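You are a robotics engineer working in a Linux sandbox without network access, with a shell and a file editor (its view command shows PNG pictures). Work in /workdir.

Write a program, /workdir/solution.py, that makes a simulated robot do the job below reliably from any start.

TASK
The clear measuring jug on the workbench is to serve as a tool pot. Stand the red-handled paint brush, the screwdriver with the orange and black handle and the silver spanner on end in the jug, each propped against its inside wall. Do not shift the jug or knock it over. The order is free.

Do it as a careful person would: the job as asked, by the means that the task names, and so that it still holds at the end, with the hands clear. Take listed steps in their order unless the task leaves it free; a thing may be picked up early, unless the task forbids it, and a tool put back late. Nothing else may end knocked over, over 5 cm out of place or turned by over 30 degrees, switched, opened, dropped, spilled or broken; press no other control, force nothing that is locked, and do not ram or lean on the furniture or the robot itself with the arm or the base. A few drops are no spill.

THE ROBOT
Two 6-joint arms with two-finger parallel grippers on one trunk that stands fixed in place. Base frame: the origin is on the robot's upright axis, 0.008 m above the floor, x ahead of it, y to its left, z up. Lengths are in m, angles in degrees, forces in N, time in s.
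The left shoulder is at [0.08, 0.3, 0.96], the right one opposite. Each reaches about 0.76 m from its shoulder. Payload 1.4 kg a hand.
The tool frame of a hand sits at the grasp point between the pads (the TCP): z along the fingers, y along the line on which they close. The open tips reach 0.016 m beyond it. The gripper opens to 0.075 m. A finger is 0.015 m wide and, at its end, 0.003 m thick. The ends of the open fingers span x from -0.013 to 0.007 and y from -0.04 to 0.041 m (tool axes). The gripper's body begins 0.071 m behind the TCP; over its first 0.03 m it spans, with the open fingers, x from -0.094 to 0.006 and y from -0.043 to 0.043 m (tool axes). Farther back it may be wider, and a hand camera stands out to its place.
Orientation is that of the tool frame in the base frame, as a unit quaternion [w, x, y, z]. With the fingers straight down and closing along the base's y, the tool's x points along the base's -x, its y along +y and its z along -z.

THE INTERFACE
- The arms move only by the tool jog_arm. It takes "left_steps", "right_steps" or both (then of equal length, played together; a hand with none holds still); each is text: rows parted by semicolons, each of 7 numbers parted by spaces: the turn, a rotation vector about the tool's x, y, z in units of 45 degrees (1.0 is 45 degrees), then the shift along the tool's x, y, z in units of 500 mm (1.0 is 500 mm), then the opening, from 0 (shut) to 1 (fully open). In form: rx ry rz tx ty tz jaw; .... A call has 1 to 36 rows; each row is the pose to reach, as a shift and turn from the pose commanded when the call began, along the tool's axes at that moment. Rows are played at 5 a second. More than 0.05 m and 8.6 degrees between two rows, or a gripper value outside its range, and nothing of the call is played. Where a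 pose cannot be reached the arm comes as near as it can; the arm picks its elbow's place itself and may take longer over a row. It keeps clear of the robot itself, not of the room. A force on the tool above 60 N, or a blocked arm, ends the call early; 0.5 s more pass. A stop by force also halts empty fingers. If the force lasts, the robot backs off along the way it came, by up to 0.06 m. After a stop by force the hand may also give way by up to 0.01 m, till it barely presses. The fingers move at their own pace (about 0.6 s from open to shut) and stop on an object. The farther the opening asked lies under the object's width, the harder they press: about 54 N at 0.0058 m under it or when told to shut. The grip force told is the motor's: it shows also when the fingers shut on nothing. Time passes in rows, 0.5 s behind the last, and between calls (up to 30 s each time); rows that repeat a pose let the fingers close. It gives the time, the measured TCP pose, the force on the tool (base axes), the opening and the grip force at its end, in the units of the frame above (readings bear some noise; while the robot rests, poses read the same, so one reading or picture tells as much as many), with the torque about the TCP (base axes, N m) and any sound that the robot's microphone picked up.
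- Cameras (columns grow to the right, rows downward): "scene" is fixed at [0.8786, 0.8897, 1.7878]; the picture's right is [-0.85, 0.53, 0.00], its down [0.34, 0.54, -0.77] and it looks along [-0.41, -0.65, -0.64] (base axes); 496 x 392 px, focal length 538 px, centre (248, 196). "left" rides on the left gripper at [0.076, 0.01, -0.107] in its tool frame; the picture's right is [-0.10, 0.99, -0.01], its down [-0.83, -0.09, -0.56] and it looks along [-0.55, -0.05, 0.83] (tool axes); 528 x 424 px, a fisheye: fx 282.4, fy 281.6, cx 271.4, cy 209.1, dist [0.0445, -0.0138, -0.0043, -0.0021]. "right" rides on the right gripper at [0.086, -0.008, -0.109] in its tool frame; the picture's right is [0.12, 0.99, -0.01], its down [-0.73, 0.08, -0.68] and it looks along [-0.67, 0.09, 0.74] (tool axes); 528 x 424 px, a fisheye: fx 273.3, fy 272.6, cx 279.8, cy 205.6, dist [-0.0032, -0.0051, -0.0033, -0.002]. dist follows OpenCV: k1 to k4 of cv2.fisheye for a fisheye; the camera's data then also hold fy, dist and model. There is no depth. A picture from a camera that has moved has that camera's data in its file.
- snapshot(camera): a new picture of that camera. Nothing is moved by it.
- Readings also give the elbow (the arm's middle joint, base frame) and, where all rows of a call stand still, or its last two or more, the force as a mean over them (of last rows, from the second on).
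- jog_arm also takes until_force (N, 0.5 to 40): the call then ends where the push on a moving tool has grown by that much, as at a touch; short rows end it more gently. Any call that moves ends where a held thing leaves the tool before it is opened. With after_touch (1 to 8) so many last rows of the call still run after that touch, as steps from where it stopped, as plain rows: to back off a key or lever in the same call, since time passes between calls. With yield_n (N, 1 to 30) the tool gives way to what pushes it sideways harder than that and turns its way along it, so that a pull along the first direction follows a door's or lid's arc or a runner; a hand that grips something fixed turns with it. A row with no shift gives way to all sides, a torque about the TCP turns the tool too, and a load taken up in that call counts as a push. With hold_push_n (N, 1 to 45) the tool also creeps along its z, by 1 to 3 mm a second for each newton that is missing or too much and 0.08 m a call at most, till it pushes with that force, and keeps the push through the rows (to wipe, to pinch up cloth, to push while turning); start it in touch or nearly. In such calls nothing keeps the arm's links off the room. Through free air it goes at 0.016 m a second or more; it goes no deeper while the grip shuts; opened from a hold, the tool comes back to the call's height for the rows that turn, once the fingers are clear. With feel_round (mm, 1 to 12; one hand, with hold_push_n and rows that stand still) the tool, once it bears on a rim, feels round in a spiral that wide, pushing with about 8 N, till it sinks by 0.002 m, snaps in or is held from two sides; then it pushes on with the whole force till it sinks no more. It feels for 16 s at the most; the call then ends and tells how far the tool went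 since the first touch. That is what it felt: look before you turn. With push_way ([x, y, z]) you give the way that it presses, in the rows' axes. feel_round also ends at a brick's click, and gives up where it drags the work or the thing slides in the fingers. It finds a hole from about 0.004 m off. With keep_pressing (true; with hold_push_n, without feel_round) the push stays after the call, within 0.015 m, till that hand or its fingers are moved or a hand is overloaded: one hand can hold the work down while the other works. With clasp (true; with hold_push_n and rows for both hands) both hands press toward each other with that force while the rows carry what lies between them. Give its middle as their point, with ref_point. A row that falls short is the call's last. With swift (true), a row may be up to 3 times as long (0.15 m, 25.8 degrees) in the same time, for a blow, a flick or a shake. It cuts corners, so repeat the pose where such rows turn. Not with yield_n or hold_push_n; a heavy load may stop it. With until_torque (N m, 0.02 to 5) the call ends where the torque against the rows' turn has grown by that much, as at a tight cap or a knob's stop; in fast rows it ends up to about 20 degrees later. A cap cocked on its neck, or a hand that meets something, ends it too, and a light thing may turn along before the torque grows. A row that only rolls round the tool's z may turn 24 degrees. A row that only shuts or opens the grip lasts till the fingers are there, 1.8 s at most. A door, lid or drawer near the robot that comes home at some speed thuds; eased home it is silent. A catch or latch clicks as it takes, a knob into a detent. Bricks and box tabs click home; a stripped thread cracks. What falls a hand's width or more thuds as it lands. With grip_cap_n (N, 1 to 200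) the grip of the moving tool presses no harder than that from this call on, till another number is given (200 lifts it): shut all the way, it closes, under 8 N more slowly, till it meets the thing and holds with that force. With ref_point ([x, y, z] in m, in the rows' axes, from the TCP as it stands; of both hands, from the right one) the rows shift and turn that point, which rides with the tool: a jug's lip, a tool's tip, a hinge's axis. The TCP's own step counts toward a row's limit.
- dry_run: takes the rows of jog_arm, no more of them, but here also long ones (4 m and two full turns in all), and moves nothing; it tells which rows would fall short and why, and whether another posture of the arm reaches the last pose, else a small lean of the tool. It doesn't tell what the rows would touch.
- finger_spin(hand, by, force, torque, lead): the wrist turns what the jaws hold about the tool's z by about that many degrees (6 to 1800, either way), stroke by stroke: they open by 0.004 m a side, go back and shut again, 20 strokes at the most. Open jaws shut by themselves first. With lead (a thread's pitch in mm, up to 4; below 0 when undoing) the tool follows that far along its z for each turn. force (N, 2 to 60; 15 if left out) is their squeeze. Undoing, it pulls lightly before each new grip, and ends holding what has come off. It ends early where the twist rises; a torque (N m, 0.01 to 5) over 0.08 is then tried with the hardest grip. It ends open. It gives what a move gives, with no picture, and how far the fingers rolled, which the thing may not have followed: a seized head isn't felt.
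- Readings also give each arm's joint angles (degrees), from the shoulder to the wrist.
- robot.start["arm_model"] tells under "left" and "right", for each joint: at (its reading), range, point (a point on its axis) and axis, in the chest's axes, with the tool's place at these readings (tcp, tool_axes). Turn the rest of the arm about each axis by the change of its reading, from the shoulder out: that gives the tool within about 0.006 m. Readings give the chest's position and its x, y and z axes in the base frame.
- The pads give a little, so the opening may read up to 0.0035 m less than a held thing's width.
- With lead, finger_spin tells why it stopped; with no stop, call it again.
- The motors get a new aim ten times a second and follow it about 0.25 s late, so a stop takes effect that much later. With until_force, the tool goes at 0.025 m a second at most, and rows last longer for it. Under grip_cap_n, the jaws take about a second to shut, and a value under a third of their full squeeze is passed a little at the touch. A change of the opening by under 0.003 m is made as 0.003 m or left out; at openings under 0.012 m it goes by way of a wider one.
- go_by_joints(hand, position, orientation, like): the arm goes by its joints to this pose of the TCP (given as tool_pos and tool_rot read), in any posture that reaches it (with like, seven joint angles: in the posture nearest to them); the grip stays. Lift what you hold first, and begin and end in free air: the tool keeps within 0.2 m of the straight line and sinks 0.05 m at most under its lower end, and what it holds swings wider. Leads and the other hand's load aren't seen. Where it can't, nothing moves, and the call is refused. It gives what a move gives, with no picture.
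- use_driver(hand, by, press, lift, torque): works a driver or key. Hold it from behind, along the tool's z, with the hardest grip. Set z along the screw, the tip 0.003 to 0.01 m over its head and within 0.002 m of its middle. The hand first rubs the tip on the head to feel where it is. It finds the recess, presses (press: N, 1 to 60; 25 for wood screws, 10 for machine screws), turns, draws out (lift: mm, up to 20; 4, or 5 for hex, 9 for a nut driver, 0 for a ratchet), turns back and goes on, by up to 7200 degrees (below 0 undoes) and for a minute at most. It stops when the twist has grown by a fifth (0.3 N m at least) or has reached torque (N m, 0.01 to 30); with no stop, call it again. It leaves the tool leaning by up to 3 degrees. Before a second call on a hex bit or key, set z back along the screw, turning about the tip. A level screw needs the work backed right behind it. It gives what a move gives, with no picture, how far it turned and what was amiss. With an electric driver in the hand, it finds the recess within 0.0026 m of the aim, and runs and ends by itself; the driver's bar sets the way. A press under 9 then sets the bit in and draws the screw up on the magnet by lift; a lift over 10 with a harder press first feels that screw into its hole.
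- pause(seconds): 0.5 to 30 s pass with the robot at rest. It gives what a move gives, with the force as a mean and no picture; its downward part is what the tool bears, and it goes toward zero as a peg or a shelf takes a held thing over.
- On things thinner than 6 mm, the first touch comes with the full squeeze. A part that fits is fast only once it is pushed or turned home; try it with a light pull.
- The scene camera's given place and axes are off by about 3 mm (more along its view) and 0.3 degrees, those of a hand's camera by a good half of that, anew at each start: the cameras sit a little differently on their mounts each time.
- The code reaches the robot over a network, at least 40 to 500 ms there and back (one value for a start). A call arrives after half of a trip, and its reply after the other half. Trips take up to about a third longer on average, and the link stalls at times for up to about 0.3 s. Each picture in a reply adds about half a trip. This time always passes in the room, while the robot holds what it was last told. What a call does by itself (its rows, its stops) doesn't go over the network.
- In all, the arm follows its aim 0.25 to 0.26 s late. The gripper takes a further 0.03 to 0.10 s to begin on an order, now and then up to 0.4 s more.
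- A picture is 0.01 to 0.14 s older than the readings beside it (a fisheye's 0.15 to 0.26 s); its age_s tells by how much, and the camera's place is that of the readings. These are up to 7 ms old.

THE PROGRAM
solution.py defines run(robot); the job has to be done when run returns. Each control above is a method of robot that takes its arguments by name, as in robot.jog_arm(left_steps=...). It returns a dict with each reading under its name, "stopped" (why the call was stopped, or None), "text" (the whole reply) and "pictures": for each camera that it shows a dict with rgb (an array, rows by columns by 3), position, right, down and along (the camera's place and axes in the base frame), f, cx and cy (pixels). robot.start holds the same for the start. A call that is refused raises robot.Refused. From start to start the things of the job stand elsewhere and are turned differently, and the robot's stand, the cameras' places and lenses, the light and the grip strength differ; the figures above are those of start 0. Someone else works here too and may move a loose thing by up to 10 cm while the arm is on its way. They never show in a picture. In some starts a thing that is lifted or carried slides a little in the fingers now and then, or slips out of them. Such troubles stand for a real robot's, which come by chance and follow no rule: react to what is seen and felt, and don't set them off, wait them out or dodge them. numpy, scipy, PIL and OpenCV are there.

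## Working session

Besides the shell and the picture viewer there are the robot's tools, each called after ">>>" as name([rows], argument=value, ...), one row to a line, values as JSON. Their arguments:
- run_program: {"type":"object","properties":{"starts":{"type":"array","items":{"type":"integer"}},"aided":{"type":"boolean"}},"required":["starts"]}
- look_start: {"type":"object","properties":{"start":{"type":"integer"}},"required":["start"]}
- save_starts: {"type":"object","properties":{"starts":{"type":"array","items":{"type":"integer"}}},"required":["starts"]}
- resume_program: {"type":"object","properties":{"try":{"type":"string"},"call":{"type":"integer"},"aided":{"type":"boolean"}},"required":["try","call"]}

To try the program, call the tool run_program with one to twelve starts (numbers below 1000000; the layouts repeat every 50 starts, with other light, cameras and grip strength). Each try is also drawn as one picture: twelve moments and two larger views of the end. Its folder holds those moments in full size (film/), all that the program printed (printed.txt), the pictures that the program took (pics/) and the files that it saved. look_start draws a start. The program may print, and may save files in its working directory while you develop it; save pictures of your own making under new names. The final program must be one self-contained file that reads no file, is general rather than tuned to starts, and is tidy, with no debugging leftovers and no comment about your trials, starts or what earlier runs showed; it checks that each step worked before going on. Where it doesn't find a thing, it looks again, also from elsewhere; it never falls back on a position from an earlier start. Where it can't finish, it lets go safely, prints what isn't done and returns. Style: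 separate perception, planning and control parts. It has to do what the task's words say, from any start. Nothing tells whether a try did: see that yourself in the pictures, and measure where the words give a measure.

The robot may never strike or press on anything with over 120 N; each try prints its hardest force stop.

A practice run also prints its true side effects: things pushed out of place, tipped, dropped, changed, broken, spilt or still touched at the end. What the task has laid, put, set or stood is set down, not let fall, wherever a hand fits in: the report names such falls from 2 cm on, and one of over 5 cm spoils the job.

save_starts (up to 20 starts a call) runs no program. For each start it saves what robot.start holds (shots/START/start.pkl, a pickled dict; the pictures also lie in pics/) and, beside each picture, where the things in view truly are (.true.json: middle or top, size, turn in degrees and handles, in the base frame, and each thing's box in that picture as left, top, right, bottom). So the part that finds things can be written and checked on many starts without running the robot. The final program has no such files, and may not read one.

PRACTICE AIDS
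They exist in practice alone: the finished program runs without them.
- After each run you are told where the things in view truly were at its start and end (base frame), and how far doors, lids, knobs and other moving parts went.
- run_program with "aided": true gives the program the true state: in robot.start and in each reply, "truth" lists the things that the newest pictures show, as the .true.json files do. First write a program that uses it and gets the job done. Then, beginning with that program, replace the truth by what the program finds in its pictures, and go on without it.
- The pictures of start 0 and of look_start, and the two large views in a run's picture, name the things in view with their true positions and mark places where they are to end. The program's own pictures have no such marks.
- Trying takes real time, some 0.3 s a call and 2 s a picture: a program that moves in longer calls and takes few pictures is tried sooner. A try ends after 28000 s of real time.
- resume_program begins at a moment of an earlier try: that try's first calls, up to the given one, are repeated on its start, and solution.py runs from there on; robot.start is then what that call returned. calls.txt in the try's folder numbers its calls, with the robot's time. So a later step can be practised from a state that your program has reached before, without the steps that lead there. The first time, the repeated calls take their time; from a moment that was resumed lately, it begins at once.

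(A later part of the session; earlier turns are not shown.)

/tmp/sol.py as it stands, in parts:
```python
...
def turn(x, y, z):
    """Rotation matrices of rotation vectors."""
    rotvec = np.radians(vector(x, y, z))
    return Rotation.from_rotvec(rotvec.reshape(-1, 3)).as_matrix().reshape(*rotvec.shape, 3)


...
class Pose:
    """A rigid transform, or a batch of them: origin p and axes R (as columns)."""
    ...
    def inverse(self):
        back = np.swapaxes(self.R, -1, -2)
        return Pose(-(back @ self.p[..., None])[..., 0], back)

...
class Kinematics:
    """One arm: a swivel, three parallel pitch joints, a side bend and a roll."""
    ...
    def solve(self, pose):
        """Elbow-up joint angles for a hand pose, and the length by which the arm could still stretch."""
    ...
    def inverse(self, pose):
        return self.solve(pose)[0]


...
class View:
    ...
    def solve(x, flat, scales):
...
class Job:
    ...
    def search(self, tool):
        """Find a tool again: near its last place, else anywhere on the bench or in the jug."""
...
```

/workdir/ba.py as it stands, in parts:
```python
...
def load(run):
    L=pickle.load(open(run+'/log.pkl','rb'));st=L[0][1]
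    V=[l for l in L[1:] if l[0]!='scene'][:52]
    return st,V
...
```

```bash
cd /workdir && cat > nt.py <<'E'
import sys,re
run,a,b=sys.argv[1],int(sys.argv[2]),int(sys.argv[3])
pat=sys.argv[4] if len(sys.argv)>4 else '.'
for l in open(f'runs/{run}/notes.txt'):
    m=re.match(r'\[(\d+)\]',l)
    if m and a<=int(m[1])<=b and re.search(pat,l): print(re.sub(' +',' ',l.rstrip())[:210])
E
python nt.py 012_start2 130 157; echo; python nt.py 012_start19 150 205 '^(?!.* (left|right) 1 )'
```

```text
[130] jug [(array([0.419, 0.066]), 0.74), (array([0.502, 0.018]), 0.17), (array([0.405, 0.2 ]), 0.16), (array([0.342, 0.191]), 0.17), (array([0.419, 0.065]), 0.74)]
[130] jug moved [-2.8 0.4 0. ] 0.74
[130] plan right Take 3.09
[130] plan left Take 265.26
[130] plan right Shift 0.0
[130] route [0. 0. 0. 0. 0. 0. 0. 0. 0. 0. 0. 0.] (array([0.0583]), array([0.]))
[131] right 11 [ 0.549 -0.2415 0.9467] lag [-1.5 -4.5 -4.6] F [-8.0, -0.4, -2.7] w 0.0578
[132] sight paint brush -0.01 [-8.8 -0.6] 0.9
[132] route [0. 0. 0. 0. 0. 0. 0. 0. 0. 0. 0. 0.] (array([0.0579]), array([0.]))
[133] right 9 [ 0.5205 -0.2341 1.0389] lag [-2.5 2.8 8.6] F [6.2, 0.9, -0.4] w 0.0037
[134] route [0. 0. 0. 0. 0. 0. 0. 0. 0. 0. 0. 0.] (array([0.0649]), array([0.]))
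[135] right 4 [ 0.4457 -0.2368 1.0555] lag [-3.9 0.4 2.5] F [1.0, -0.9, -0.4] w 0.0037
[136] find paint brush [ 0.4947 -0.1698 0.8731] 135.5 [ 0.87 0.02 0.14 -0.04 0.03]
[137] jug [(array([0.419, 0.065]), 0.74), (array([0.502, 0.017]), 0.18), (array([0.405, 0.2 ]), 0.15), (array([0.342, 0.191]), 0.18), (array([0.419, 0.065]), 0.74)]
[137] jug moved [-3. 0.1 0. ] 0.74
[137] plan right Take 0.37
[137] plan left Take 118.26
[137] route [0. 0. 0. 0. 0. 0. 0. 0. 0. 0. 0. 0.] (array([0.0516]), array([0.]))
[138] right 9 [ 0.5268 -0.2276 0.949 ] lag [-0.3 -0.5 -6. ] F [-4.4, 0.9, -1.5] w 0.0585
[139] sight paint brush 0.87 [-3.3 0.4] 0.4
[140] right 6 [ 0.5438 -0.2266 0.9171] lag [ 0.8 -1.2 -5.1] F [-7.8, 0.0, -1.5] w 0.0585
[141] sight paint brush 0.77 [-0.6 0. ] 0.1
[142] right 4 [ 0.5516 -0.227 0.9015] lag [-0.2 -0.2 -6.4] F [1.2, 0.2, 1.1] w 0.0585
[143] right 2 [ 0.551 -0.227 0.89 ] lag [ 0.1 -0.4 -2.1] F [3.6, 0.3, 1.1] w 0.0585
[144] right 2 [ 0.5512 -0.2267 0.8869] lag [ 0.2 -0.8 3.6] F [4.8, 0.6, -0.2] w 0.0585
[145] right 2 [ 0.5503 -0.2271 0.8881] lag [ 1.3 -0.8 7.8] F [8.1, 0.5, 0.4] w 0.0585
[146] right 2 [ 0.5512 -0.2271 0.8941] lag [ 1.2 -0.8 6. ] F [13.1, 1.3, 0.6] w 0.0585
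[147] right 1 [ 0.5517 -0.2269 0.8911] lag [ 0.7 -1. 4. ] F [-0.5, -0.6, 0.2] w 0.0585
[148] right 1 [ 0.5513 -0.2269 0.8852] lag [ 1.1 -1. 6.9] F [11.2, 0.3, 1.0] w 0.0585
[149] right 1 [ 0.5513 -0.227 0.8849] lag [ 1.1 -0.9 4.2] F [10.2, 1.5, 2.1] w 0.0588
[150] right 1 [ 0.5511 -0.2269 0.8848] lag [ 1.3 -1. 1.3] F [8.0, -0.2, 1.5] w 0.0588
[151] right 1 [ 0.5512 -0.2275 0.8866] lag [ 1.2 -0.4 3.5] F [-4.4, 0.5, -1.6] w 0.0585
[151] touch [8. 2.1 1.8 1.7] off [ 0. 0.2 -3.5]
[152] sight paint brush 0.67 [ 0.5 -0.2] 0.1
[153] right 3 [ 0.5537 -0.2268 0.8934] lag [-1.3 -1. -3.4] F [1.0, 0.4, 0.7] w 0.0
[154] right 3 [ 0.5533 -0.2266 0.8892] lag [-0.9 -1.2 0.8] F [-0.9, 0.5, -0.4] w 0.0585
[154] SETBACK paint brush the fingers missed it
[155] right 10 [ 0.5288 -0.2281 0.9425] lag [-1.6 -2.4 6.8] F [6.6, 1.0, 1.9] w 0.0585
[156] jug [(array([0.419, 0.065]), 0.75), (array([0.502, 0.017]), 0.18), (array([0.405, 0.2 ]), 0.16), (array([0.342, 0.192]), 0.16), (array([0.419, 0.065]), 0.75)]
[156] jug moved [-3. 0.1 0. ] 0.75
[156] plan right Take 0.44
[156] plan left Take 123.49
[156] plan right Shift 0.0
[156] route [-1. -3. 3. -3. 2. -1. -0. 1. 1. 2. -5. -3.] (array([0.0314]), array([0.0092]))
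[157] right 5 [ 0.509 -0.1979 0.9475] lag [-1.4 2. -6.4] F [5.2, 0.9, 2.1] w 0.0585

[151] standing screwdriver [-0.049 -0.005 0.045 0.007 74.283 0. ] [0.69 0.14 0.65 0.13 0.68]
[151] standing paint brush [ -0.002 -0.017 -0.004 -0.05 263.753 0.001] [0.65 0.65 0.08 0.07 0.65]
[152] jug [(array([0.528, 0.107]), 0.32), (array([0.57, 0.17]), 0.2), (array([0.477, 0.092]), 0.18), (array([0.605, 0.036]), 0.07), (array([0.509, 0.081]), 0.52)]
[152] jug moved [-4.1 -0.7 0. ] 0.52
[152] plan left Take 0.09
[152] plan right Take 290.95
[152] route [0. 0. 0. 0. 0. 0. 0. 0. 0. 0. 0. 0.] (array([0.0564]), array([0.]))
[153] left 26 [0.504 0.3614 0.9367] lag [-2.8 -0.6 -3. ] F [-9.7, -2.5, -2.7] w 0.0477
[154] sight spanner 0.7 [-2.9 6.2] 0.7
[155] left 7 [0.5229 0.361 0.8991] lag [ 0.4 -0.2 -4.1] F [-8.7, -2.6, -1.2] w 0.0477
[156] sight spanner 0.64 [-1.8 5.3] 0.4
[157] left 3 [0.5278 0.3599 0.8908] lag [ 0.4 -1.1 -4.9] F [-7.5, -1.8, -2.5] w 0.0477
[158] left 3 [0.5555 0.3634 0.8841] lag [-22.2 -4.9 -5.9] F [2.2, -0.1, -0.9] w 0.0477
[159] left 4 [0.5323 0.3599 0.8775] lag [-17.3 -4.7 2.9] F [7.2, 1.4, -0.3] w 0.0474
[160] left 2 [0.5298 0.3596 0.8777] lag [-18.2 -5.8 6.9] F [3.0, 0.8, -2.1] w 0.0477
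[161] left 2 [0.5298 0.3596 0.8777] lag [-16.2 -6.2 11.8] F [2.3, 0.9, -0.9] w 0.0477 row 1 (row 1: joint 4 at its end (1 is at the shoulder); short by 0.007 m and 0.0 degrees)
[166] touch [2.5 2.3 2. 1.6] off [11.4 14.1 -2. ]
[167] sight spanner 0.63 [ 2.4 -0.4] 0.1
[168] left 3 [0.5119 0.3562 0.8771] lag [18.2 3.4 -8.2] F [3.3, 1.3, 0.9] w 0.0182
[169] left 12 [0.5112 0.3562 0.8875] lag [-25.2 -3.1 49.1] F [12.6, 3.8, -1.0] w 0.0182 row 5 (row 5: joint 4 at its end (1 is at the shoulder); short by 0.007 m and 1.0 degrees)
[170] jug [(array([0.527, 0.106]), 0.3), (array([0.452, 0.104]), 0.15), (array([0.594, 0.205]), 0.11), (array([0.604, 0.035]), 0.06), (array([0.509, 0.081]), 0.51)]
[170] jug moved [-3.9 -0.3 0. ] 0.51
[170] stand spanner [ -0.007 0.018 -0.014 0.022 -0.004 -0.159 108.956 131.374] [0. 0. 0. 0. 1.28 0. 0. ] [0.01 0.01 0.08 0. 0.01 0.01 0. 0.09]
[170] SETBACK spanner there is no way into the jug as it is held
[171] left 10 [0.5087 0.3561 0.8932] lag [-25.2 -3.3 53.8] F [3.1, 0.3, -2.6] w 0.0182 row 2 (row 2: joint 4 at its end (1 is at the shoulder); short by 0.008 m and 0.0 degrees)
[171] route [-1. -7. -0. 0. -1. -0. -1. -3. -1. 3. -0. -0.] (array([0.0283]), array([0.033]))
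[172] left 16 [0.4618 0.3473 0.9435] lag [17.6 4.7 -7.5] F [1.4, 0.3, -1.8] w 0.0182
[173] left 7 [0.4596 0.3471 0.9024] lag [ 19.9 4.9 -14.5] F [1.8, -0.2, 0.3] w 0.0182
[174] left 4 [0.4734 0.3503 0.8895] lag [ 22.2 5.6 -16.3] F [-1.7, -0.3, 1.1] w 0.0182
[175] left 2 [0.4742 0.3505 0.8794] lag [ 26.5 6.8 -10.5] F [-4.6, -1.1, -1.1] w 0.0182
[176] left 2 [0.4798 0.3517 0.8841] lag [ 25.6 6.9 -10.7] F [-3.6, -0.4, -0.8] w 0.0182
[182] touch [8.6 5.8 2.4 2.6 2.5] off [ 3.3 -5.7 -2.2]
[183] left 3 [0.486 0.3521 0.8773] lag [ 19.5 6.6 -17.5] F [0.3, 0.3, 1.7] w 0.04
[184] left 12 [0.469 0.3458 0.9455] lag [16.7 6.2 -6.9] F [1.2, -0.9, -2.4] w 0.04
[185] jug [(array([0.527, 0.106]), 0.25), (array([0.474, 0.085]), 0.2), (array([0.574, 0.174]), 0.15), (array([0.411, 0.138]), 0.15), (array([0.51 , 0.082]), 0.46)]
[185] jug moved [-3.5 -0.1 0. ] 0.46
[185] plan left Take 0.0
[185] route [0. 0. 0. 0. 0. 0. 0. 0. 0. 0. 0. 0.] (array([0.0508]), array([0.]))
[186] left 3 [0.4572 0.3597 0.9463] lag [ 15.1 4.8 -10.5] F [3.7, 1.2, -0.2] w 0.047
[187] sight spanner 0.16 [7.7 2.6] 0.5
[187] route [0. 0. 0. 0. 0. 0. 0. 0. 0. 0. 0. 0.] (array([0.0659]), array([0.]))
[188] left 18 [0.4914 0.2976 1.0568] lag [-2.3 -2.2 -3.1] F [-10.7, 0.1, -8.4] w 0.0042 row 16 (row 16: joint 4 at its end (1 is at the shoulder); short by 0.009 m and 7.0 degrees)
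[189] route [0. 0. 0. 0. 0. 0. 0. 0. 0. 0. 0. 0.] (array([0.0414]), array([0.0057]))
[190] left 4 [0.3988 0.2952 1.0608] lag [13.3 0.1 -1.1] F [-1.3, 1.0, -0.8] w 0.0042
[191] find spanner [0.5231 0.2956 0.8617] -52.5 [ 0.56 0.5 -0.02 -0.03 -0.03 -0.02 0.18 0.18 0.62 0.5 ]
[192] jug [(array([0.53 , 0.106]), 0.22), (array([0.474, 0.085]), 0.19), (array([0.414, 0.071]), 0.17), (array([0.593, 0.017]), 0.05), (array([0.51 , 0.081]), 0.45)]
[192] jug moved [-3.4 -0.4 0. ] 0.45
[192] plan left Take 0.0
[192] route [0. 0. 0. 0. 0. 0. 0. 0. 0. 0. 0. 0.] (array([0.0304]), array([0.0219]))
[193] left 19 [0.3973 0.2947 1.0602] lag [ 78.6 65.6 -120.2] F [1.4, 0.1, 0.4] w 0.0474 row 1 (row 1: joint 4 at its end (1 is at the shoulder); short by 0.005 m and 3.0 degrees)
[194] sight spanner 0.67 [-2.2 -0.4] 1.0
[195] left 36 [0.4262 0.3282 0.9727] lag [13.6 -0.9 -1.8] F [-4.3, -2.1, -0.4] w 0.0474
[196] left 30 [0.4593 0.3579 0.8989] lag [15.1 -2.4 -2.6] F [-0.7, 0.4, 1.1] w 0.0474
[197] sight spanner 0.6 [-1. 5.7] 0.3
[198] left 3 [0.4631 0.3624 0.8888] lag [15.5 -2.2 -1.6] F [-1.0, -0.4, 0.0] w 0.0474
[199] left 3 [0.4717 0.3604 0.8815] lag [20. -2.3 2. ] F [-5.2, -1.1, -0.2] w 0.0474
[200] left 2 [0.4779 0.3598 0.884 ] lag [19.6 -2. 2. ] F [-3.8, 0.1, -0.6] w 0.0474
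```

```bash
cd /workdir && cat parts/10_geometry.py | sed -n 95,165p; python - <<'E'
import pickle
L=pickle.load(open('runs/012_start19/log.pkl','rb'))
for i in (155,157,158,159,160,161,162):
    n,kw,o=L[i]
    print(i,n,{k:v[-200:] for k,v in kw.items()}); print(o['left_joint angles'],o['left_tool_pos'],[ (k,v) for k,v in o.items() if 'reach' in k or 'note' in k])
print(L[158][2]['text'][:1500])
print([j['range'] for j in L[0][2]['arm_model']['left']['joints']])
E
```

```text
        origin = self.p if min(self.p.ndim, np.ndim(points)) == 1 else self.p[..., None, :]
        return np.asarray(points) @ np.swapaxes(self.R, -1, -2) + origin

    def local(self, points):
        return (np.asarray(points) - self.p) @ self.R

    def shifted(self, by):
        return Pose(self.p + by, self.R)

    def toward(self, other, share):
        return Pose(self.p + share * (other.p - self.p), self.R @ turn(*share * rotvec_of(self.R.T @ other.R)))

    def gap(self, other):
        """Distance and angle to another pose."""
        return np.array([np.linalg.norm(other.p - self.p), np.linalg.norm(rotvec_of(self.R.T @ other.R))])


class Kinematics:
    """One arm: a swivel, three parallel pitch joints, a side bend and a roll."""

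    USED = [0, 1, 3, 4, 5, 6]
    NEUTRAL = np.array([0.0, 0.0, 90.0, 90.0, 90.0, 0.0])

    def __init__(self, model, chest):
        self.axes = unit(np.array(model["axis"])[self.USED] @ chest.R.T)
        self.points = chest.apply(np.array(model["point"])[self.USED])
        self.tool = chest @ Pose(model["tcp"], Rotation.from_matrix(np.transpose(model["tool_axes"])).as_matrix())
        self.at = np.array(model["at"])[self.USED]
        self.low, self.high = np.array(model["range"])[self.USED].T
        links = self.links(self.NEUTRAL)
        self.axes = np.array([link.R @ axis for link, axis in zip(links, self.axes)])
        self.points = np.array([link.apply(point) for link, point in zip(links, self.points)])
        self.tool, self.at = links[-1] @ self.tool, self.NEUTRAL
        self.wrist = np.array([*self.points[5, :2], self.points[4, 2]])

    def links(self, q):
        poses, pose = [], Pose()
        crosses = np.cross(np.eye(3), self.axes[:, None])
        angles = np.moveaxis(np.radians(q - self.at), -1, 0)[..., None, None]
        for cross, point, angle in zip(crosses, self.points, angles):
            R = np.eye(3) + np.sin(angle) * cross + (1.0 - np.cos(angle)) * (cross @ cross)
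            pose = pose @ Pose(point - R @ point, R)
            poses.append(pose)
        return poses

    def forward(self, q):
        return self.links(q)[-1] @ self.tool

    def solve(self, pose):
        """Elbow-up joint angles for a hand pose, and the length by which the arm could still stretch."""
        move = pose @ self.tool.inverse()
        wrist = move.apply(self.wrist) - self.points[0]
        swivel = azimuth_of(wrist)
        M = turn(0, 0, -swivel) @ move.R
        pitch = np.degrees(np.arctan2(M[..., 0, 2], M[..., 2, 2]))
        bend = np.degrees(np.arcsin(np.clip(-M[..., 1, 2], -1, 1)))
        roll = np.degrees(np.arctan2(M[..., 1, 0], M[..., 1, 1]))
        reach = (self.points[0] + vector(np.hypot(wrist[..., 0], wrist[..., 1]), 0.0, wrist[..., 2])
                 + turn(0, pitch, 0) @ (self.points[3] - self.wrist) - self.points[1])
        (a, slope_a), (b, slope_b), (c, slope_c) = (
            (np.hypot(v[..., 0], v[..., 2]), np.degrees(np.arctan2(v[..., 0], v[..., 2])))
            for v in (self.points[2] - self.points[1], self.points[3] - self.points[2], reach))
        lift = slope_c - np.degrees(np.arccos(np.clip((a * a + c * c - b * b) / (2 * a * c), -1, 1))) - slope_a
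        fold = slope_c + np.degrees(np.arccos(np.clip((b * b + c * c - a * a) / (2 * b * c), -1, 1))) - slope_b - lift
        signs = np.sign([self.axes[0, 2], *self.axes[1:4, 1], self.axes[4, 0], self.axes[5, 2]])
        return self.NEUTRAL + signs * np.stack([swivel, lift, fold, pitch - lift - fold, bend, roll], -1), a + b - c

    def inverse(self, pose):
        return self.solve(pose)[0]
155 jog_arm {'left_steps': '33778;0.000109 0.001314 0.013457 -0.022512 -0.021701 0.067652 0.633778;0.000130 0.001577 0.016148 -0.027015 -0.026041 0.081182 0.633778;0.000130 0.001577 0.016148 -0.027015 -0.026041 0.081182 0.633778'}
[-12.3, 59.8, 0.0, 33.3, 81.8, 84.7, 40.4] [0.5418, 0.3601, 0.9007] []
157 jog_arm {'left_steps': '-0.000012 0.000951 0.008028 0.001174 -0.005575 0.008775 0.633778;0.000037 0.000963 0.008030 -0.002534 -0.008072 0.019011 0.633778;0.000037 0.000963 0.008030 -0.002534 -0.008072 0.019011 0.633778'}
[-12.0, 61.8, 0.0, 31.2, 81.8, 84.7, 40.4] [0.5467, 0.3589, 0.8925] []
158 jog_arm {'left_steps': '-0.002368 0.005428 0.000569 -0.003139 -0.003757 0.006347 0.633778;-0.004737 0.010855 0.001139 -0.006277 -0.007515 0.012695 0.633778;-0.004737 0.010855 0.001139 -0.006277 -0.007515 0.012695 0.633778'}
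[-11.8, 68.5, 0.0, 19.2, 82.2, 84.5, 40.4] [0.5748, 0.3624, 0.8877] []
159 jog_arm {'left_steps': '78;-0.044917 0.053395 -0.006881 0.018682 0.016579 -0.002115 0.633778;-0.067376 0.080092 -0.010322 0.028023 0.024869 -0.003172 0.633778;-0.067376 0.080092 -0.010322 0.028023 0.024869 -0.003172 0.633778'}
[-12.0, 65.1, 0.0, 28.0, 82.3, 84.7, 40.4] [0.5514, 0.3589, 0.8791] []
160 jog_arm {'left_steps': '0.001040 0.003818 -0.001302 0.006898 0.003291 -0.007779 0.633778;0.001040 0.003818 -0.001302 0.006898 0.003291 -0.007779 0.633778'}
[-11.9, 64.7, 0.0, 28.8, 82.4, 84.7, 40.4] [0.5488, 0.3586, 0.8791] []
161 jog_arm {'left_steps': '0.007656 -0.004761 0.001264 -0.001092 -0.004303 -0.009720 0.633778;0.007656 -0.004761 0.001264 -0.001092 -0.004303 -0.009720 0.633778'}
[-11.9, 64.7, 0.0, 28.8, 82.4, 84.7, 40.4] [0.5488, 0.3586, 0.8791] [('left hand out of reach, approached as far as the arm can', 'row 1 (row 1: joint 4 at its end (1 is at the shoulder); short by 0.007 m and 0.0 degrees)')]
162 jog_arm {'left_steps': '0.000000 0.000000 0.000000 -0.000061 0.001170 0.009931 0.633778'}
[-12.1, 62.9, 0.0, 32.9, 82.3, 84.8, 40.3] [0.5375, 0.3577, 0.8772] []
time: 241.9
left_tool_pos: [0.5748, 0.3624, 0.8877]
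left_tool_rot: [0.074, -0.435, 0.895, -0.068]
left_ft_force: [2.2, -0.1, -0.9]
left_moment: [0.18, -0.53, 0.0]
left_grip_width: 0.0477
left_grip_force: 0.1
left_joint angles: [-11.8, 68.5, 0.0, 19.2, 82.2, 84.5, 40.4]
left_elbow: [0.3201, 0.3538, 1.057]
right_tool_pos: [0.4133, -0.0771, 1.1182]
right_tool_rot: [0.127, 0.282, 0.779, 0.546]
right_ft_force: [1.9, 0.7, -0.7]
right_moment: [0.01, -0.07, 0.05]
right_grip_width: 0.0038
right_grip_force: 0.0
right_joint angles: [12.6, -5.3, 0.0, 111.6, 13.0, 49.5, 76.8]
right_elbow: [0.0558, -0.3011, 1.2231]
left joints allow a turn about the tool's z of: [0.0, -70.0]
chest position: [-0.0, -0.0001, 0.9601]
chest axes: [[1.0, 0.0, 0.0], [0.0, 1.0, 0.0], [0.0, 0.0, 1.0]]Traceback (most recent call last):
  File "<stdin>", line 7, in <module>
KeyError: 'joints'
```

```bash
cd /workdir && cat parts/30_view.py
```

```text
# =============================================================================
# Perception: cameras and their calibration
# =============================================================================

class Calibration:
    """Joint offsets, sag and camera mount of one arm: the step from motor readings to true poses."""

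    SPREAD = np.array([1.0, 0.7, 0.7, 2.0, 2.0, 2.5, 0.15, 0.15, 0.15, 1.2, 1.2, 1.2, 0.3])
    SAG = np.array([0.0, 0.8, 0.8, 3.5, 3.5, 0.0])  # degrees that a joint gives for each metre of the gripper's lever

    def __init__(self, kinematics, mount):
        self.kinematics = kinematics
        self.given_mount = mount
        self.values = np.zeros(len(self.SPREAD))

    @property
    def mount(self):
        return Pose(self.given_mount.p + 0.001 * self.values[9:12], turn(*self.values[6:9]) @ self.given_mount.R)

    def _offsets(self, q):
        k = self.kinematics
        links = k.links(q)
        mass = links[-1].apply(k.wrist - 0.05 * UP)
        levers = [np.cross(mass - link.apply(point), link.R @ axis)[..., 2]
                  for link, point, axis in zip(links, k.points, k.axes)]
        return self.values[:6] + self.SAG * (1.0 + self.values[12]) * np.stack(levers, -1)

    def true_pose(self, reading):
        q = self.kinematics.inverse(reading)
        return self.kinematics.forward(q + self._offsets(q))

    def reading_for(self, pose):
        q = self.kinematics.inverse(pose)
        return self.kinematics.forward(q - self._offsets(q))


def camera_pose(picture):
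    axes = np.transpose([picture["right"], picture["down"], picture["along"]])
    return Pose(picture["position"], Rotation.from_matrix(axes).as_matrix())


class View:
    """One picture with its lens and pose. Colours are log brightness, log red/green and log green/blue."""

    def __init__(self, picture, calibration=None, opening=FULL_OPENING):
        self.rgb = np.ascontiguousarray(picture["rgb"], np.uint8)
        self.focal = np.array([picture["f"], picture.get("fy", picture["f"])])
        self.centre = np.array([picture["cx"], picture["cy"]]) - 0.5
        self.bend = np.r_[picture["dist"][::-1], 1.0] if picture.get("model") == "fisheye" else None
        self.pose = camera_pose(picture)
        self.calibration = calibration
        log = np.log(cv2.GaussianBlur(self.rgb.astype(np.float32), (0, 0), 0.7) + 8.0)
        self.colour = np.dstack([log.mean(2), log[..., 0] - log[..., 1], log[..., 1] - log[..., 2]])
        self.free = np.ones(self.rgb.shape[:2], np.float32)
        if calibration:
            self.reading = self.pose @ calibration.given_mount.inverse()
            self.relocate()
            self._mask_own_hand(opening)

    def relocate(self):
        """Take over the arm's present calibration."""
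        self.hand = self.calibration.true_pose(self.reading)
        self.pose = self.hand @ self.calibration.mount

    def _mask_own_hand(self, opening):
        rows, cols = np.indices(self.free.shape)
        rim = np.hypot(cols - self.centre[0], rows - self.centre[1]) > 0.85 * self.focal[0]
        hidden = cv2.morphologyEx((rim & (self.rgb.max(2) < 12)).astype(np.uint8), cv2.MORPH_OPEN, np.ones((7, 7)))
        solids = [[(x, y, z) for x in (-0.094, FINGER_FRONT) for y in (-0.045, 0.0, 0.045) for z in (-0.064, -0.14)]]
        for side in (-1, 1):
            for pair in zip(FINGER_SECTIONS, FINGER_SECTIONS[1:]):
                solids.append([(x, side * (opening / 2 + y), z) for z, back, thick in pair
                               for x in (back, FINGER_FRONT) for y in (0.0, thick)])
        for solid in solids:
            cv2.fillConvexPoly(hidden, cv2.convexHull(self.project(self.hand.apply(solid)).astype(np.int32)), 1)
        self.free[cv2.dilate(hidden, cv2.getStructuringElement(cv2.MORPH_ELLIPSE, (17, 17))) > 0] = 0.0

    def project(self, points):
        x, y, z = np.moveaxis(self.pose.local(points), -1, 0)
        if self.bend is None:
            scale = 1.0 / np.maximum(z, 1e-3)
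        else:
            radius = np.hypot(x, y) + 1e-9
            angle = np.minimum(np.arctan2(radius, z), 1.4)
            scale = np.where(angle < 1.25, angle * np.polyval(self.bend, angle * angle), 2.0) / radius
        return np.stack([x * scale, y * scale], -1) * self.focal + self.centre

    def rays(self, pixels):
        """Unit rays in the camera's axes."""
        xy = (np.asarray(pixels, float) - self.centre) / self.focal
        radius = np.linalg.norm(xy, axis=-1, keepdims=True) + 1e-9
        if self.bend is None:
            angle = np.arctan(radius)
        else:
            table = np.linspace(0.0, 1.25, 500)
            angle = np.interp(radius, table * np.polyval(self.bend, table * table), table)
        return np.concatenate([xy * np.sin(angle) / radius, np.cos(angle)], -1)

    def sample(self, image, points):
        """An image's values where points of the room show, and whether they are in free view."""
        return self.read(image, self.project(points))

    def read(self, image, pixels):
        shape = pixels.shape[:-1]
        pixels = pixels.reshape(-1, 2).astype(np.float32)
        count = len(pixels)
        pixels = np.resize(pixels, (-(-count // 256), 256, 2))
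        values, seen = (cv2.remap(layer, pixels, None, cv2.INTER_LINEAR) for layer in (image, self.free))
        values = values.reshape(-1, *image.shape[2:])[:count].reshape(shape + image.shape[2:])
        return values, seen.ravel()[:count].reshape(shape) > 0.99

    @cached_property
    def hues(self):
        return hues_of(self.colour)

    @cached_property
    def edges(self):
        """Cosine and sine of twice the direction of the edge at each pixel, scaled by how clear it is."""
        down, right = np.gradient(self.colour * np.float32([1.0, 1.5, 1.5]), axis=(0, 1))
        xx, yy, xy = (cv2.GaussianBlur(np.sum(a * b, 2), (0, 0), 0.5)
                      for a, b in ((right, right), (down, down), (right, down)))
        power = xx + yy
        scale = 0.5 * power + cv2.GaussianBlur(power, (0, 0), 3.0) + 2.0 * np.median(power)
        return np.dstack([yy - xx, -2.0 * xy]) / scale[..., None]

    def crispness(self, strokes):
        """How well sets of strokes, each given by its two ends in the room, lie on edges of the picture."""
        ends = self.project(strokes)
        edges, seen = self.read(self.edges, ends.mean(-2))
        x, y = np.moveaxis(unit(ends[..., 1, :] - ends[..., 0, :]), -1, 0)
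        return np.mean(seen * (edges[..., 0] * (x * x - y * y) + edges[..., 1] * 2.0 * x * y - 0.1), -1)

    def keep_changes(self, earlier):
        """Damp what an earlier picture from the same place already showed."""
        change = self.colour - earlier.colour
        change -= np.median(change[self.free > 0], 0)
        size = np.linalg.norm(cv2.GaussianBlur(change, (0, 0), 0.8) * [1.0, 2.5, 2.5], axis=-1)
        fresh = ramp(size, 0.05, 0.25).astype(np.float32)
        self.hues = self.hues * fresh[..., None]
        self.edges = self.edges * cv2.dilate(fresh, np.ones((5, 5)))[..., None]
        return self

    @cached_property
    def features(self):
        grey = cv2.cvtColor(self.rgb, cv2.COLOR_RGB2GRAY)
        mask = cv2.erode(self.free.astype(np.uint8), np.ones((9, 9)))
        points, marks = cv2.SIFT_create(1500, contrastThreshold=0.01).detectAndCompute(grey, mask)
        if marks is None:
            return np.zeros((0, 3)), np.zeros((0, 128))
        return self.rays(np.array([point.pt for point in points]) - 0.25), unit(np.sqrt(marks)).astype(np.float32)


def match_views(first, second):
    """Pairs of rays that show the same spot in two views."""
    (rays_a, marks_a), (rays_b, marks_b) = first.features, second.features
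    none = np.zeros((0, 3)), np.zeros((0, 3))
    if min(len(rays_a), len(rays_b)) < 12 or np.linalg.norm(first.pose.p - second.pose.p) < 0.03:
        return none
    distance = np.sqrt(np.maximum(2.0 - 2.0 * marks_a @ marks_b.T, 0.0))
    nearest, runner_up = np.partition(distance, 1, axis=1)[:, :2].T
    partner = distance.argmin(1)
    good = (nearest < 0.8 * runner_up) & (distance.argmin(0)[partner] == np.arange(len(partner)))
    a, b = rays_a[good], rays_b[partner[good]]
    if len(a) < 12:
        return none
    fits = cv2.findEssentialMat(a[:, :2] / a[:, 2:], b[:, :2] / b[:, 2:], np.eye(3), cv2.RANSAC, 0.999, 0.007)[1]
    if fits is None or np.count_nonzero(fits) < 12:
        return none
    return a[fits.ravel() > 0], b[fits.ravel() > 0]


def calibrate(views, calibrations):
    """Fit the arms' calibrations so that the views agree and the bench top is level. Gives the top's height."""
    pairs = [(i, j, *match_views(views[i], views[j])) for i in range(len(views)) for j in range(i)]
    first, second = (np.concatenate([np.full(len(pair[2]), pair[k]) for pair in pairs]) for k in (0, 1))
    rays_a, rays_b = (np.concatenate([pair[k] for pair in pairs]) for k in (2, 3))
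    crossing = np.array([views[i].calibration is not views[j].calibration for i, j in zip(first, second)])
    if len(first) < 100:
        return None
    spread = np.concatenate([calibration.SPREAD for calibration in calibrations])
    pixel = 1.0 / views[0].focal[0]
    readings = Pose([view.reading.p for view in views], [view.reading.R for view in views])

    def triangulate(x):
        """Miss of each ray pair in pixels, its meeting point, and pixels per metre of that point's height."""
        p, R = np.empty_like(readings.p), np.empty_like(readings.R)
        for calibration, values in zip(calibrations, x[:-1].reshape(len(calibrations), -1)):
            calibration.values = values
            own = [view.calibration is calibration for view in views]
            cameras = calibration.true_pose(readings[own]) @ calibration.mount
            p[own], R[own] = cameras.p, cameras.R
        a, b = np.einsum("nij,nj->ni", R[first], rays_a), np.einsum("nij,nj->ni", R[second], rays_b)
        base, normal = p[second] - p[first], np.cross(a, b)
        off_a, off_b = np.cross(base, a), np.cross(base, b)
        miss = np.sum(off_a * b, 1) / np.sqrt(np.sum(off_a ** 2 + off_b ** 2, 1)) / pixel
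        sine = np.linalg.norm(normal, axis=1) + 1e-6
        far_a, far_b = np.sum(off_b * normal, 1) / sine ** 2, np.sum(off_a * normal, 1) / sine ** 2
        point = (p[first] + far_a[:, None] * a + p[second] + far_b[:, None] * b) / 2
        gain = sine / (np.hypot(far_a * b[:, 2], far_b * a[:, 2]) + 0.02) / pixel
        return miss, point, gain

    def solve(x, flat, scales):
        def residuals(y):
            miss, point, gain = triangulate(y)
            return np.r_[miss, ((point[:, 2] - 0.001 * y[-1]) * gain)[flat]]

        prior = np.r_[(2.0 / spread) ** 2, 1e-9]
        for scale in scales:
            r = residuals(x)
            J = np.transpose([(residuals(x + step) - r) / 1e-3 for step in 1e-3 * np.eye(len(x))])
            weight = 1.0 / (1.0 + (r / scale) ** 2) ** 2
            x = x - np.linalg.solve(J.T @ (J * weight[:, None]) + np.diag(prior), J.T @ (weight * r) + prior * x)
        return x

    x = solve(np.zeros(len(spread) + 1), [], (30, 15, 8, 4, 2, 1.5, 1.5))
    for band, scales in ((0.012, (6, 3, 2)), (0.006, (1.5, 1.2, 1.2))):
        miss, point, gain = triangulate(x)
        sharp = (np.abs(miss) < 2.0) & (gain > 100.0) & (point[:, 2] < readings.p[:, 2].min())
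        heights = np.sort(point[sharp, 2])
        if len(heights) < 30:
            return None
        crowd = np.searchsorted(heights, heights + 0.003) - np.searchsorted(heights, heights - 0.003)
        x[-1] = 1000.0 * heights[crowd.argmax()]
        x = solve(x, sharp & (np.abs(point[:, 2] - 0.001 * x[-1]) < band), scales)
    shared = np.count_nonzero(crossing & (np.abs(triangulate(x)[0]) < 2.0))
    note("calibrate", len(first), crossing.sum(), shared)
    for view in views:
        view.relocate()
    return 0.001 * x[-1] if shared >= 40 else None
```

```bash
cd /workdir && python - <<'E'
import pickle,glob,numpy as np
L=pickle.load(open('runs/012_start19/log.pkl','rb'))
print(L[0][2]['arm_model']['left']['range'])
K=pickle.load(open('runs/012_start19/kept.pkl','rb'))
print([k for k in K if k[1]=='cal'])
for i in list(range(153,200)):
    n,kw,o=L[i]
    if 'left_steps' in kw: print(i,o['left_joint angles'],o['left_tool_pos'],[ v for k,v in o.items() if 'reach' in k or 'allow' in k])
E
grep -c "at its end" runs/01[012]_*/notes.txt
```

```text
[[-148.0, 173.0], [-88.0, 118.0], [0.0, 0.0], [2.0, 175.0], [-88.0, 88.0], [2.0, 178.0], [-118.0, 118.0]]
[(48, 'cal', np.float64(0.8572059824387581), [array([-0.05527221,  0.23240744, -0.71148495,  4.68165829,  1.58565463,
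        0.151581  ,  0.11668121, -0.08732565,  0.06989007,  0.63728198,
       -2.05698592, -2.15965518, -0.17977592]), array([ 0.64849455, -0.04101466, -0.20390126,  2.52807874, -0.51722944,
       -2.33093623,  0.00274388, -0.13490998, -0.03155657, -0.21247123,
        0.74044626, -0.08544457, -0.30153484])], [array([4.9062123 , 0.24248183, 0.12691215], dtype=float32), array([4.9072576 , 0.12276061, 0.2688299 ], dtype=float32)])]
153 [-12.8, 51.5, 0.0, 40.1, 82.4, 85.0, 40.3] [0.5226, 0.3606, 0.9382] [[20.0, -70.0]]
155 [-12.3, 59.8, 0.0, 33.3, 81.8, 84.7, 40.4] [0.5418, 0.3601, 0.9007] [[20.0, -70.0]]
157 [-12.0, 61.8, 0.0, 31.2, 81.8, 84.7, 40.4] [0.5467, 0.3589, 0.8925] [[10.0, -70.0]]
158 [-11.8, 68.5, 0.0, 19.2, 82.2, 84.5, 40.4] [0.5748, 0.3624, 0.8877] [[0.0, -70.0]]
159 [-12.0, 65.1, 0.0, 28.0, 82.3, 84.7, 40.4] [0.5514, 0.3589, 0.8791] [[0.0, -70.0]]
160 [-11.9, 64.7, 0.0, 28.8, 82.4, 84.7, 40.4] [0.5488, 0.3586, 0.8791] [[0.0, -70.0]]
161 [-11.9, 64.7, 0.0, 28.8, 82.4, 84.7, 40.4] [0.5488, 0.3586, 0.8791] ['row 1 (row 1: joint 4 at its end (1 is at the shoulder); short by 0.007 m and 0.0 degrees)', [0.0, -70.0]]
162 [-12.1, 62.9, 0.0, 32.9, 82.3, 84.8, 40.3] [0.5375, 0.3577, 0.8772] [[10.0, -70.0]]
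163 [-12.2, 62.1, 0.0, 34.5, 81.7, 84.8, 40.3] [0.5359, 0.358, 0.877] [[20.0, -70.0]]
164 [-12.2, 61.4, 0.0, 35.9, 80.8, 84.8, 40.3] [0.5351, 0.3584, 0.8767] [[20.0, -70.0]]
165 [-12.2, 61.2, 0.0, 36.4, 80.4, 84.8, 40.3] [0.5351, 0.3587, 0.8763] [[30.0, -70.0]]
166 [-12.2, 61.2, 0.0, 36.4, 80.6, 84.8, 40.3] [0.5348, 0.3583, 0.8765] [[20.0, -70.0]]
168 [-12.1, 61.2, 0.0, 36.4, 81.6, 84.4, 40.3] [0.5306, 0.3552, 0.8773] [[20.0, -70.0]]
169 [-12.1, 60.1, 0.0, 35.9, 82.6, 84.4, 40.3] [0.5299, 0.3552, 0.8878] ['row 5 (row 5: joint 4 at its end (1 is at the shoulder); short by 0.007 m and 1.0 degrees)', [0.0, -70.0]]
171 [-12.1, 58.9, 0.0, 37.0, 82.6, 84.4, 40.3] [0.5273, 0.3551, 0.8935] ['row 2 (row 2: joint 4 at its end (1 is at the shoulder); short by 0.008 m and 0.0 degrees)', [0.0, -70.0]]
172 [-17.1, 27.8, 0.0, 80.4, 69.2, 77.6, 102.5] [0.4788, 0.3475, 0.9473] [[230.0, -10.0]]
173 [-17.1, 27.9, 0.0, 89.8, 58.8, 77.6, 102.6] [0.4765, 0.3473, 0.9064] [[230.0, -10.0]]
174 [-17.4, 28.7, 0.0, 92.0, 52.2, 76.6, 102.9] [0.49, 0.3505, 0.8948] [[230.0, -10.0]]
175 [-17.4, 30.4, 0.0, 91.7, 51.9, 76.6, 102.8] [0.4909, 0.3507, 0.8845] [[230.0, -10.0]]
176 [-17.3, 30.4, 0.0, 90.7, 51.7, 76.6, 102.9] [0.4965, 0.3519, 0.8896] [[230.0, -10.0]]
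177 [-17.4, 30.6, 0.0, 90.8, 50.5, 76.6, 102.8] [0.5004, 0.3536, 0.8889] [[230.0, -10.0]]
178 [-17.3, 30.7, 0.0, 91.3, 49.7, 76.6, 102.8] [0.5008, 0.3534, 0.8862] [[230.0, -10.0]]
179 [-17.4, 30.8, 0.0, 91.9, 48.9, 76.6, 102.8] [0.5006, 0.3538, 0.8829] [[230.0, -10.0]]
180 [-17.3, 30.8, 0.0, 91.9, 48.6, 76.5, 102.9] [0.5019, 0.3531, 0.8831] [[230.0, -10.0]]
181 [-17.3, 30.8, 0.0, 92.0, 48.2, 76.4, 102.9] [0.5027, 0.3531, 0.8831] [[230.0, -10.0]]
182 [-17.2, 30.8, 0.0, 92.0, 48.2, 76.3, 102.9] [0.5028, 0.3526, 0.8835] [[230.0, -10.0]]
183 [-17.2, 30.8, 0.0, 92.0, 48.2, 76.3, 102.9] [0.5026, 0.3522, 0.8834] [[230.0, -10.0]]
184 [-17.0, 27.5, 0.0, 80.9, 67.1, 76.3, 103.0] [0.4858, 0.346, 0.9501] [[230.0, -10.0]]
186 [-19.5, 27.3, 0.0, 80.9, 69.3, 76.4, 100.7] [0.474, 0.3606, 0.95] [[230.0, -10.0]]
188 [-1.9, 36.3, 0.0, 37.4, 83.1, 86.0, 12.8] [0.5095, 0.2933, 1.0623] ['row 16 (row 16: joint 4 at its end (1 is at the shoulder); short by 0.009 m and 7.0 degrees)', [130.0, -110.0]]
190 [0.7, 20.0, 0.0, 61.1, 85.3, 88.0, -0.3] [0.4168, 0.2902, 1.0617] [[120.0, -120.0]]
193 [0.5, 19.9, 0.0, 61.3, 85.5, 88.0, 1.5] [0.4153, 0.2897, 1.0609] ['row 1 (row 1: joint 4 at its end (1 is at the shoulder); short by 0.005 m and 3.0 degrees)', [120.0, -120.0]]
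195 [-13.0, 22.8, 0.0, 79.7, 70.5, 82.2, 58.3] [0.4437, 0.3273, 0.9746] [[180.0, -50.0]]
196 [-18.5, 24.0, 0.0, 96.6, 52.0, 77.5, 109.9] [0.476, 0.3584, 0.9044] [[240.0, 0.0]]
198 [-18.9, 25.6, 0.0, 96.6, 50.4, 77.5, 109.8] [0.4798, 0.363, 0.8944] [[230.0, 0.0]]
199 [-18.7, 27.5, 0.0, 96.0, 48.6, 76.3, 109.8] [0.4882, 0.3609, 0.8875] [[230.0, 0.0]]
runs/011_start10/notes.txt:0
runs/011_start13/notes.txt:0
runs/011_start21/notes.txt:0
runs/011_start3/notes.txt:0
runs/011_start35/notes.txt:0
runs/011_start39/notes.txt:0
runs/012_start14/notes.txt:0
runs/012_start19/notes.txt:5
runs/012_start2/notes.txt:2
runs/012_start27/notes.txt:0
runs/012_start3/notes.txt:0
runs/012_start33/notes.txt:0
runs/012_start35/notes.txt:3
runs/012_start5/notes.txt:0
```

```bash
cd /workdir && cat show.py | head -50; cat > t_aim.py <<'E'
from show import *
run,side,a,b=sys.argv[1],sys.argv[2],int(sys.argv[3]),int(sys.argv[4])
L=pickle.load(open(f'runs/{run}/log.pkl','rb'))
s=L[0][2];k=Kinematics(s['arm_model'][side],Pose(s['chest position'],np.transpose(s['chest axes'])))
def rd(o):
    w,*x=o[side+'_tool_rot'];return Pose(o[side+'_tool_pos'],Rotation.from_quat([*x,w]).as_matrix())
aim=rd(s)
for i,(n,kw,o) in enumerate(L):
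    if side+'_steps' in kw:
        r=np.array(kw[side+'_steps'].split(';')[-1].split(),float)
        aim=aim@Pose(r[3:6]*.5,turn(*r[:3]*45))
        short=[v for kk,v in o.items() if 'out of reach' in kk]
        if a<=i<=b: print(i,'aim',k.inverse(aim).round(1),'sp %.1f'%(1000*k.solve(aim)[1]),'lag',(k.inverse(aim)-k.inverse(rd(o))).round(1),'rep-inv',(np.array(o[side+'_joint angles'])[k.USED]-k.inverse(rd(o))).round(1)[1:4],short[0][-45:] if short else '')
        if short or o['stopped']: aim=rd(o)
E
python t_aim.py 012_start19 left 140 200
```

```text
# show.py run calls [scale]: overlays of kept fits on their pictures
from off import *
class Run:
    def __init__(s,run):
        s.run=run;s.L=L=pickle.load(open(run+'/log.pkl','rb'));s.K=pickle.load(open(run+'/kept.pkl','rb'));s.C=cals(L[0][2])
        k=[k for k in s.K if k[1]=='cal'][-1];s.z=k[2];s.W=dict(zip(HANDS,k[4]))
        for c,v in zip(s.C.values(),k[3]): c.values=v
        s.jug=Jug([k for k in s.K if k[1]=='jug'][-1][2])
    def view(s,i):
        c=s.L[i][1]['camera'];last=[o for n,_,o in s.L[:i] if n!='snapshot'][-1]
        v=View(s.L[i][2]['pictures'][c],s.C[c],last[c+'_grip_width']);v.colour-=s.W[c];v.call=i;v.side=c;return v
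    def truth(s,i,name):
        for t in s.L[i][2].get('truth',[]):
            if t['name']==NAME.get(name,name): return t
TOOL={t.name:t for t in TOOLS}
def big(v): return cv2.resize(v.rgb,None,fx=2,fy=2,interpolation=cv2.INTER_CUBIC)
def dots(im,v,P,c=(0,255,255),r=2):
    for p in v.project(P).reshape(-1,2): cv2.circle(im,tuple((p*2+.5).round().astype(int).tolist()),r,c,-1)
def overlay(v,tool,pose,text='',im=None,jug=None):
    im=big(v) if im is None else im
    if tool: dots(im,v,tool.outline(pose[None],v.pose.p)[0,::2].mean(1))
    if jug:
        for h in (0,.145): dots(im,v,jug.base+h*UP+Jug.radius(h)*level(np.arange(0,360,15.)),(0,255,0))
    cv2.putText(im,text,(10,40),0,1.3,(255,255,0),2);return im
if __name__=='__main__':
    R=Run(glob.glob('runs/'+sys.argv[1])[-1]);ims=[];calls=eval(sys.argv[2]);done=set()
    for c in calls:
        for k in R.K:
            if k[1]=='fit' and k[0]==c and len(k[6])<5:
                for i in k[6]: ims.append(overlay(R.view(i),TOOL[k[2]],Pose(k[3],k[4]),'%d %s %.2f'%(i,k[2],k[5]),jug=R.jug));done.add(c)
        if c not in done and R.L[c][0]=='snapshot': ims.append(overlay(R.view(c),None,None,str(c),jug=R.jug))
    mont(ims,'pics/a.png',4,float(sys.argv[3]) if len(sys.argv)>3 else .45)Traceback (most recent call last):
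  File "/workdir/t_aim.py", line 1, in <module>
    from show import *
  File "/workdir/show.py", line 2, in <module>
    from off import *
  File "/workdir/off.py", line 5, in <module>
    exec(compile(_src,'/tmp/sol.py','exec'),_m.__dict__)
    ~~~~^^^^^^^^^^^^^^^^^^^^^^^^^^^^^^^^^^^^^^^^^^^^^^^^
  File "/tmp/sol.py", line 13, in <module>
    from scipy import ndimage
  File "<frozen importlib._bootstrap>", line 1420, in _handle_fromlist
    return _importlib.import_module(f'scipy.{name}')
           ~~~~~~~~~~~~~~~~~~~~~~~~^^^^^^^^^^^^^^^^^
    return _bootstrap._gcd_import(name[level:], package, level)
           ~~~~~~~~~~~~~~~~~~~~~~^^^^^^^^^^^^^^^^^^^^^^^^^^^^^^
    from ._support_alternative_backends import *
    from scipy._lib._array_api import (
        is_cupy, is_jax, scipy_namespace_for, SCIPY_ARRAY_API
    )
    from scipy._lib.array_api_compat import (
    ...<11 lines>...
    )
    from numpy import *  # noqa: F403  # pyright: ignore[reportWildcardImportFromLibrary]
    ^^^^^^^^^^^^^^^^^^^
  File "<frozen importlib._bootstrap>", line 1418, in _handle_fromlist
  File "<frozen importlib._bootstrap>", line 1420, in _handle_fromlist
    import numpy.testing as testing
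    from ._private import extbuild
    import pathlib
    from ._local import *
    import ntpath
  File "<frozen importlib._bootstrap>", line 1360, in _find_and_load
  File "<frozen importlib._bootstrap>", line 1331, in _find_and_load_unlocked
  File "<frozen importlib._bootstrap>", line 935, in _load_unlocked
  File "<frozen importlib._bootstrap>", line 1176, in exec_module
  File "<frozen ntpath>", line 172, in <module>
  File "/workdir/nt.py", line 2, in <module>
    run,a,b=sys.argv[1],int(sys.argv[2]),int(sys.argv[3])
                        ~~~^^^^^^^^^^^^^
ValueError: invalid literal for int() with base 10: 'left'
```

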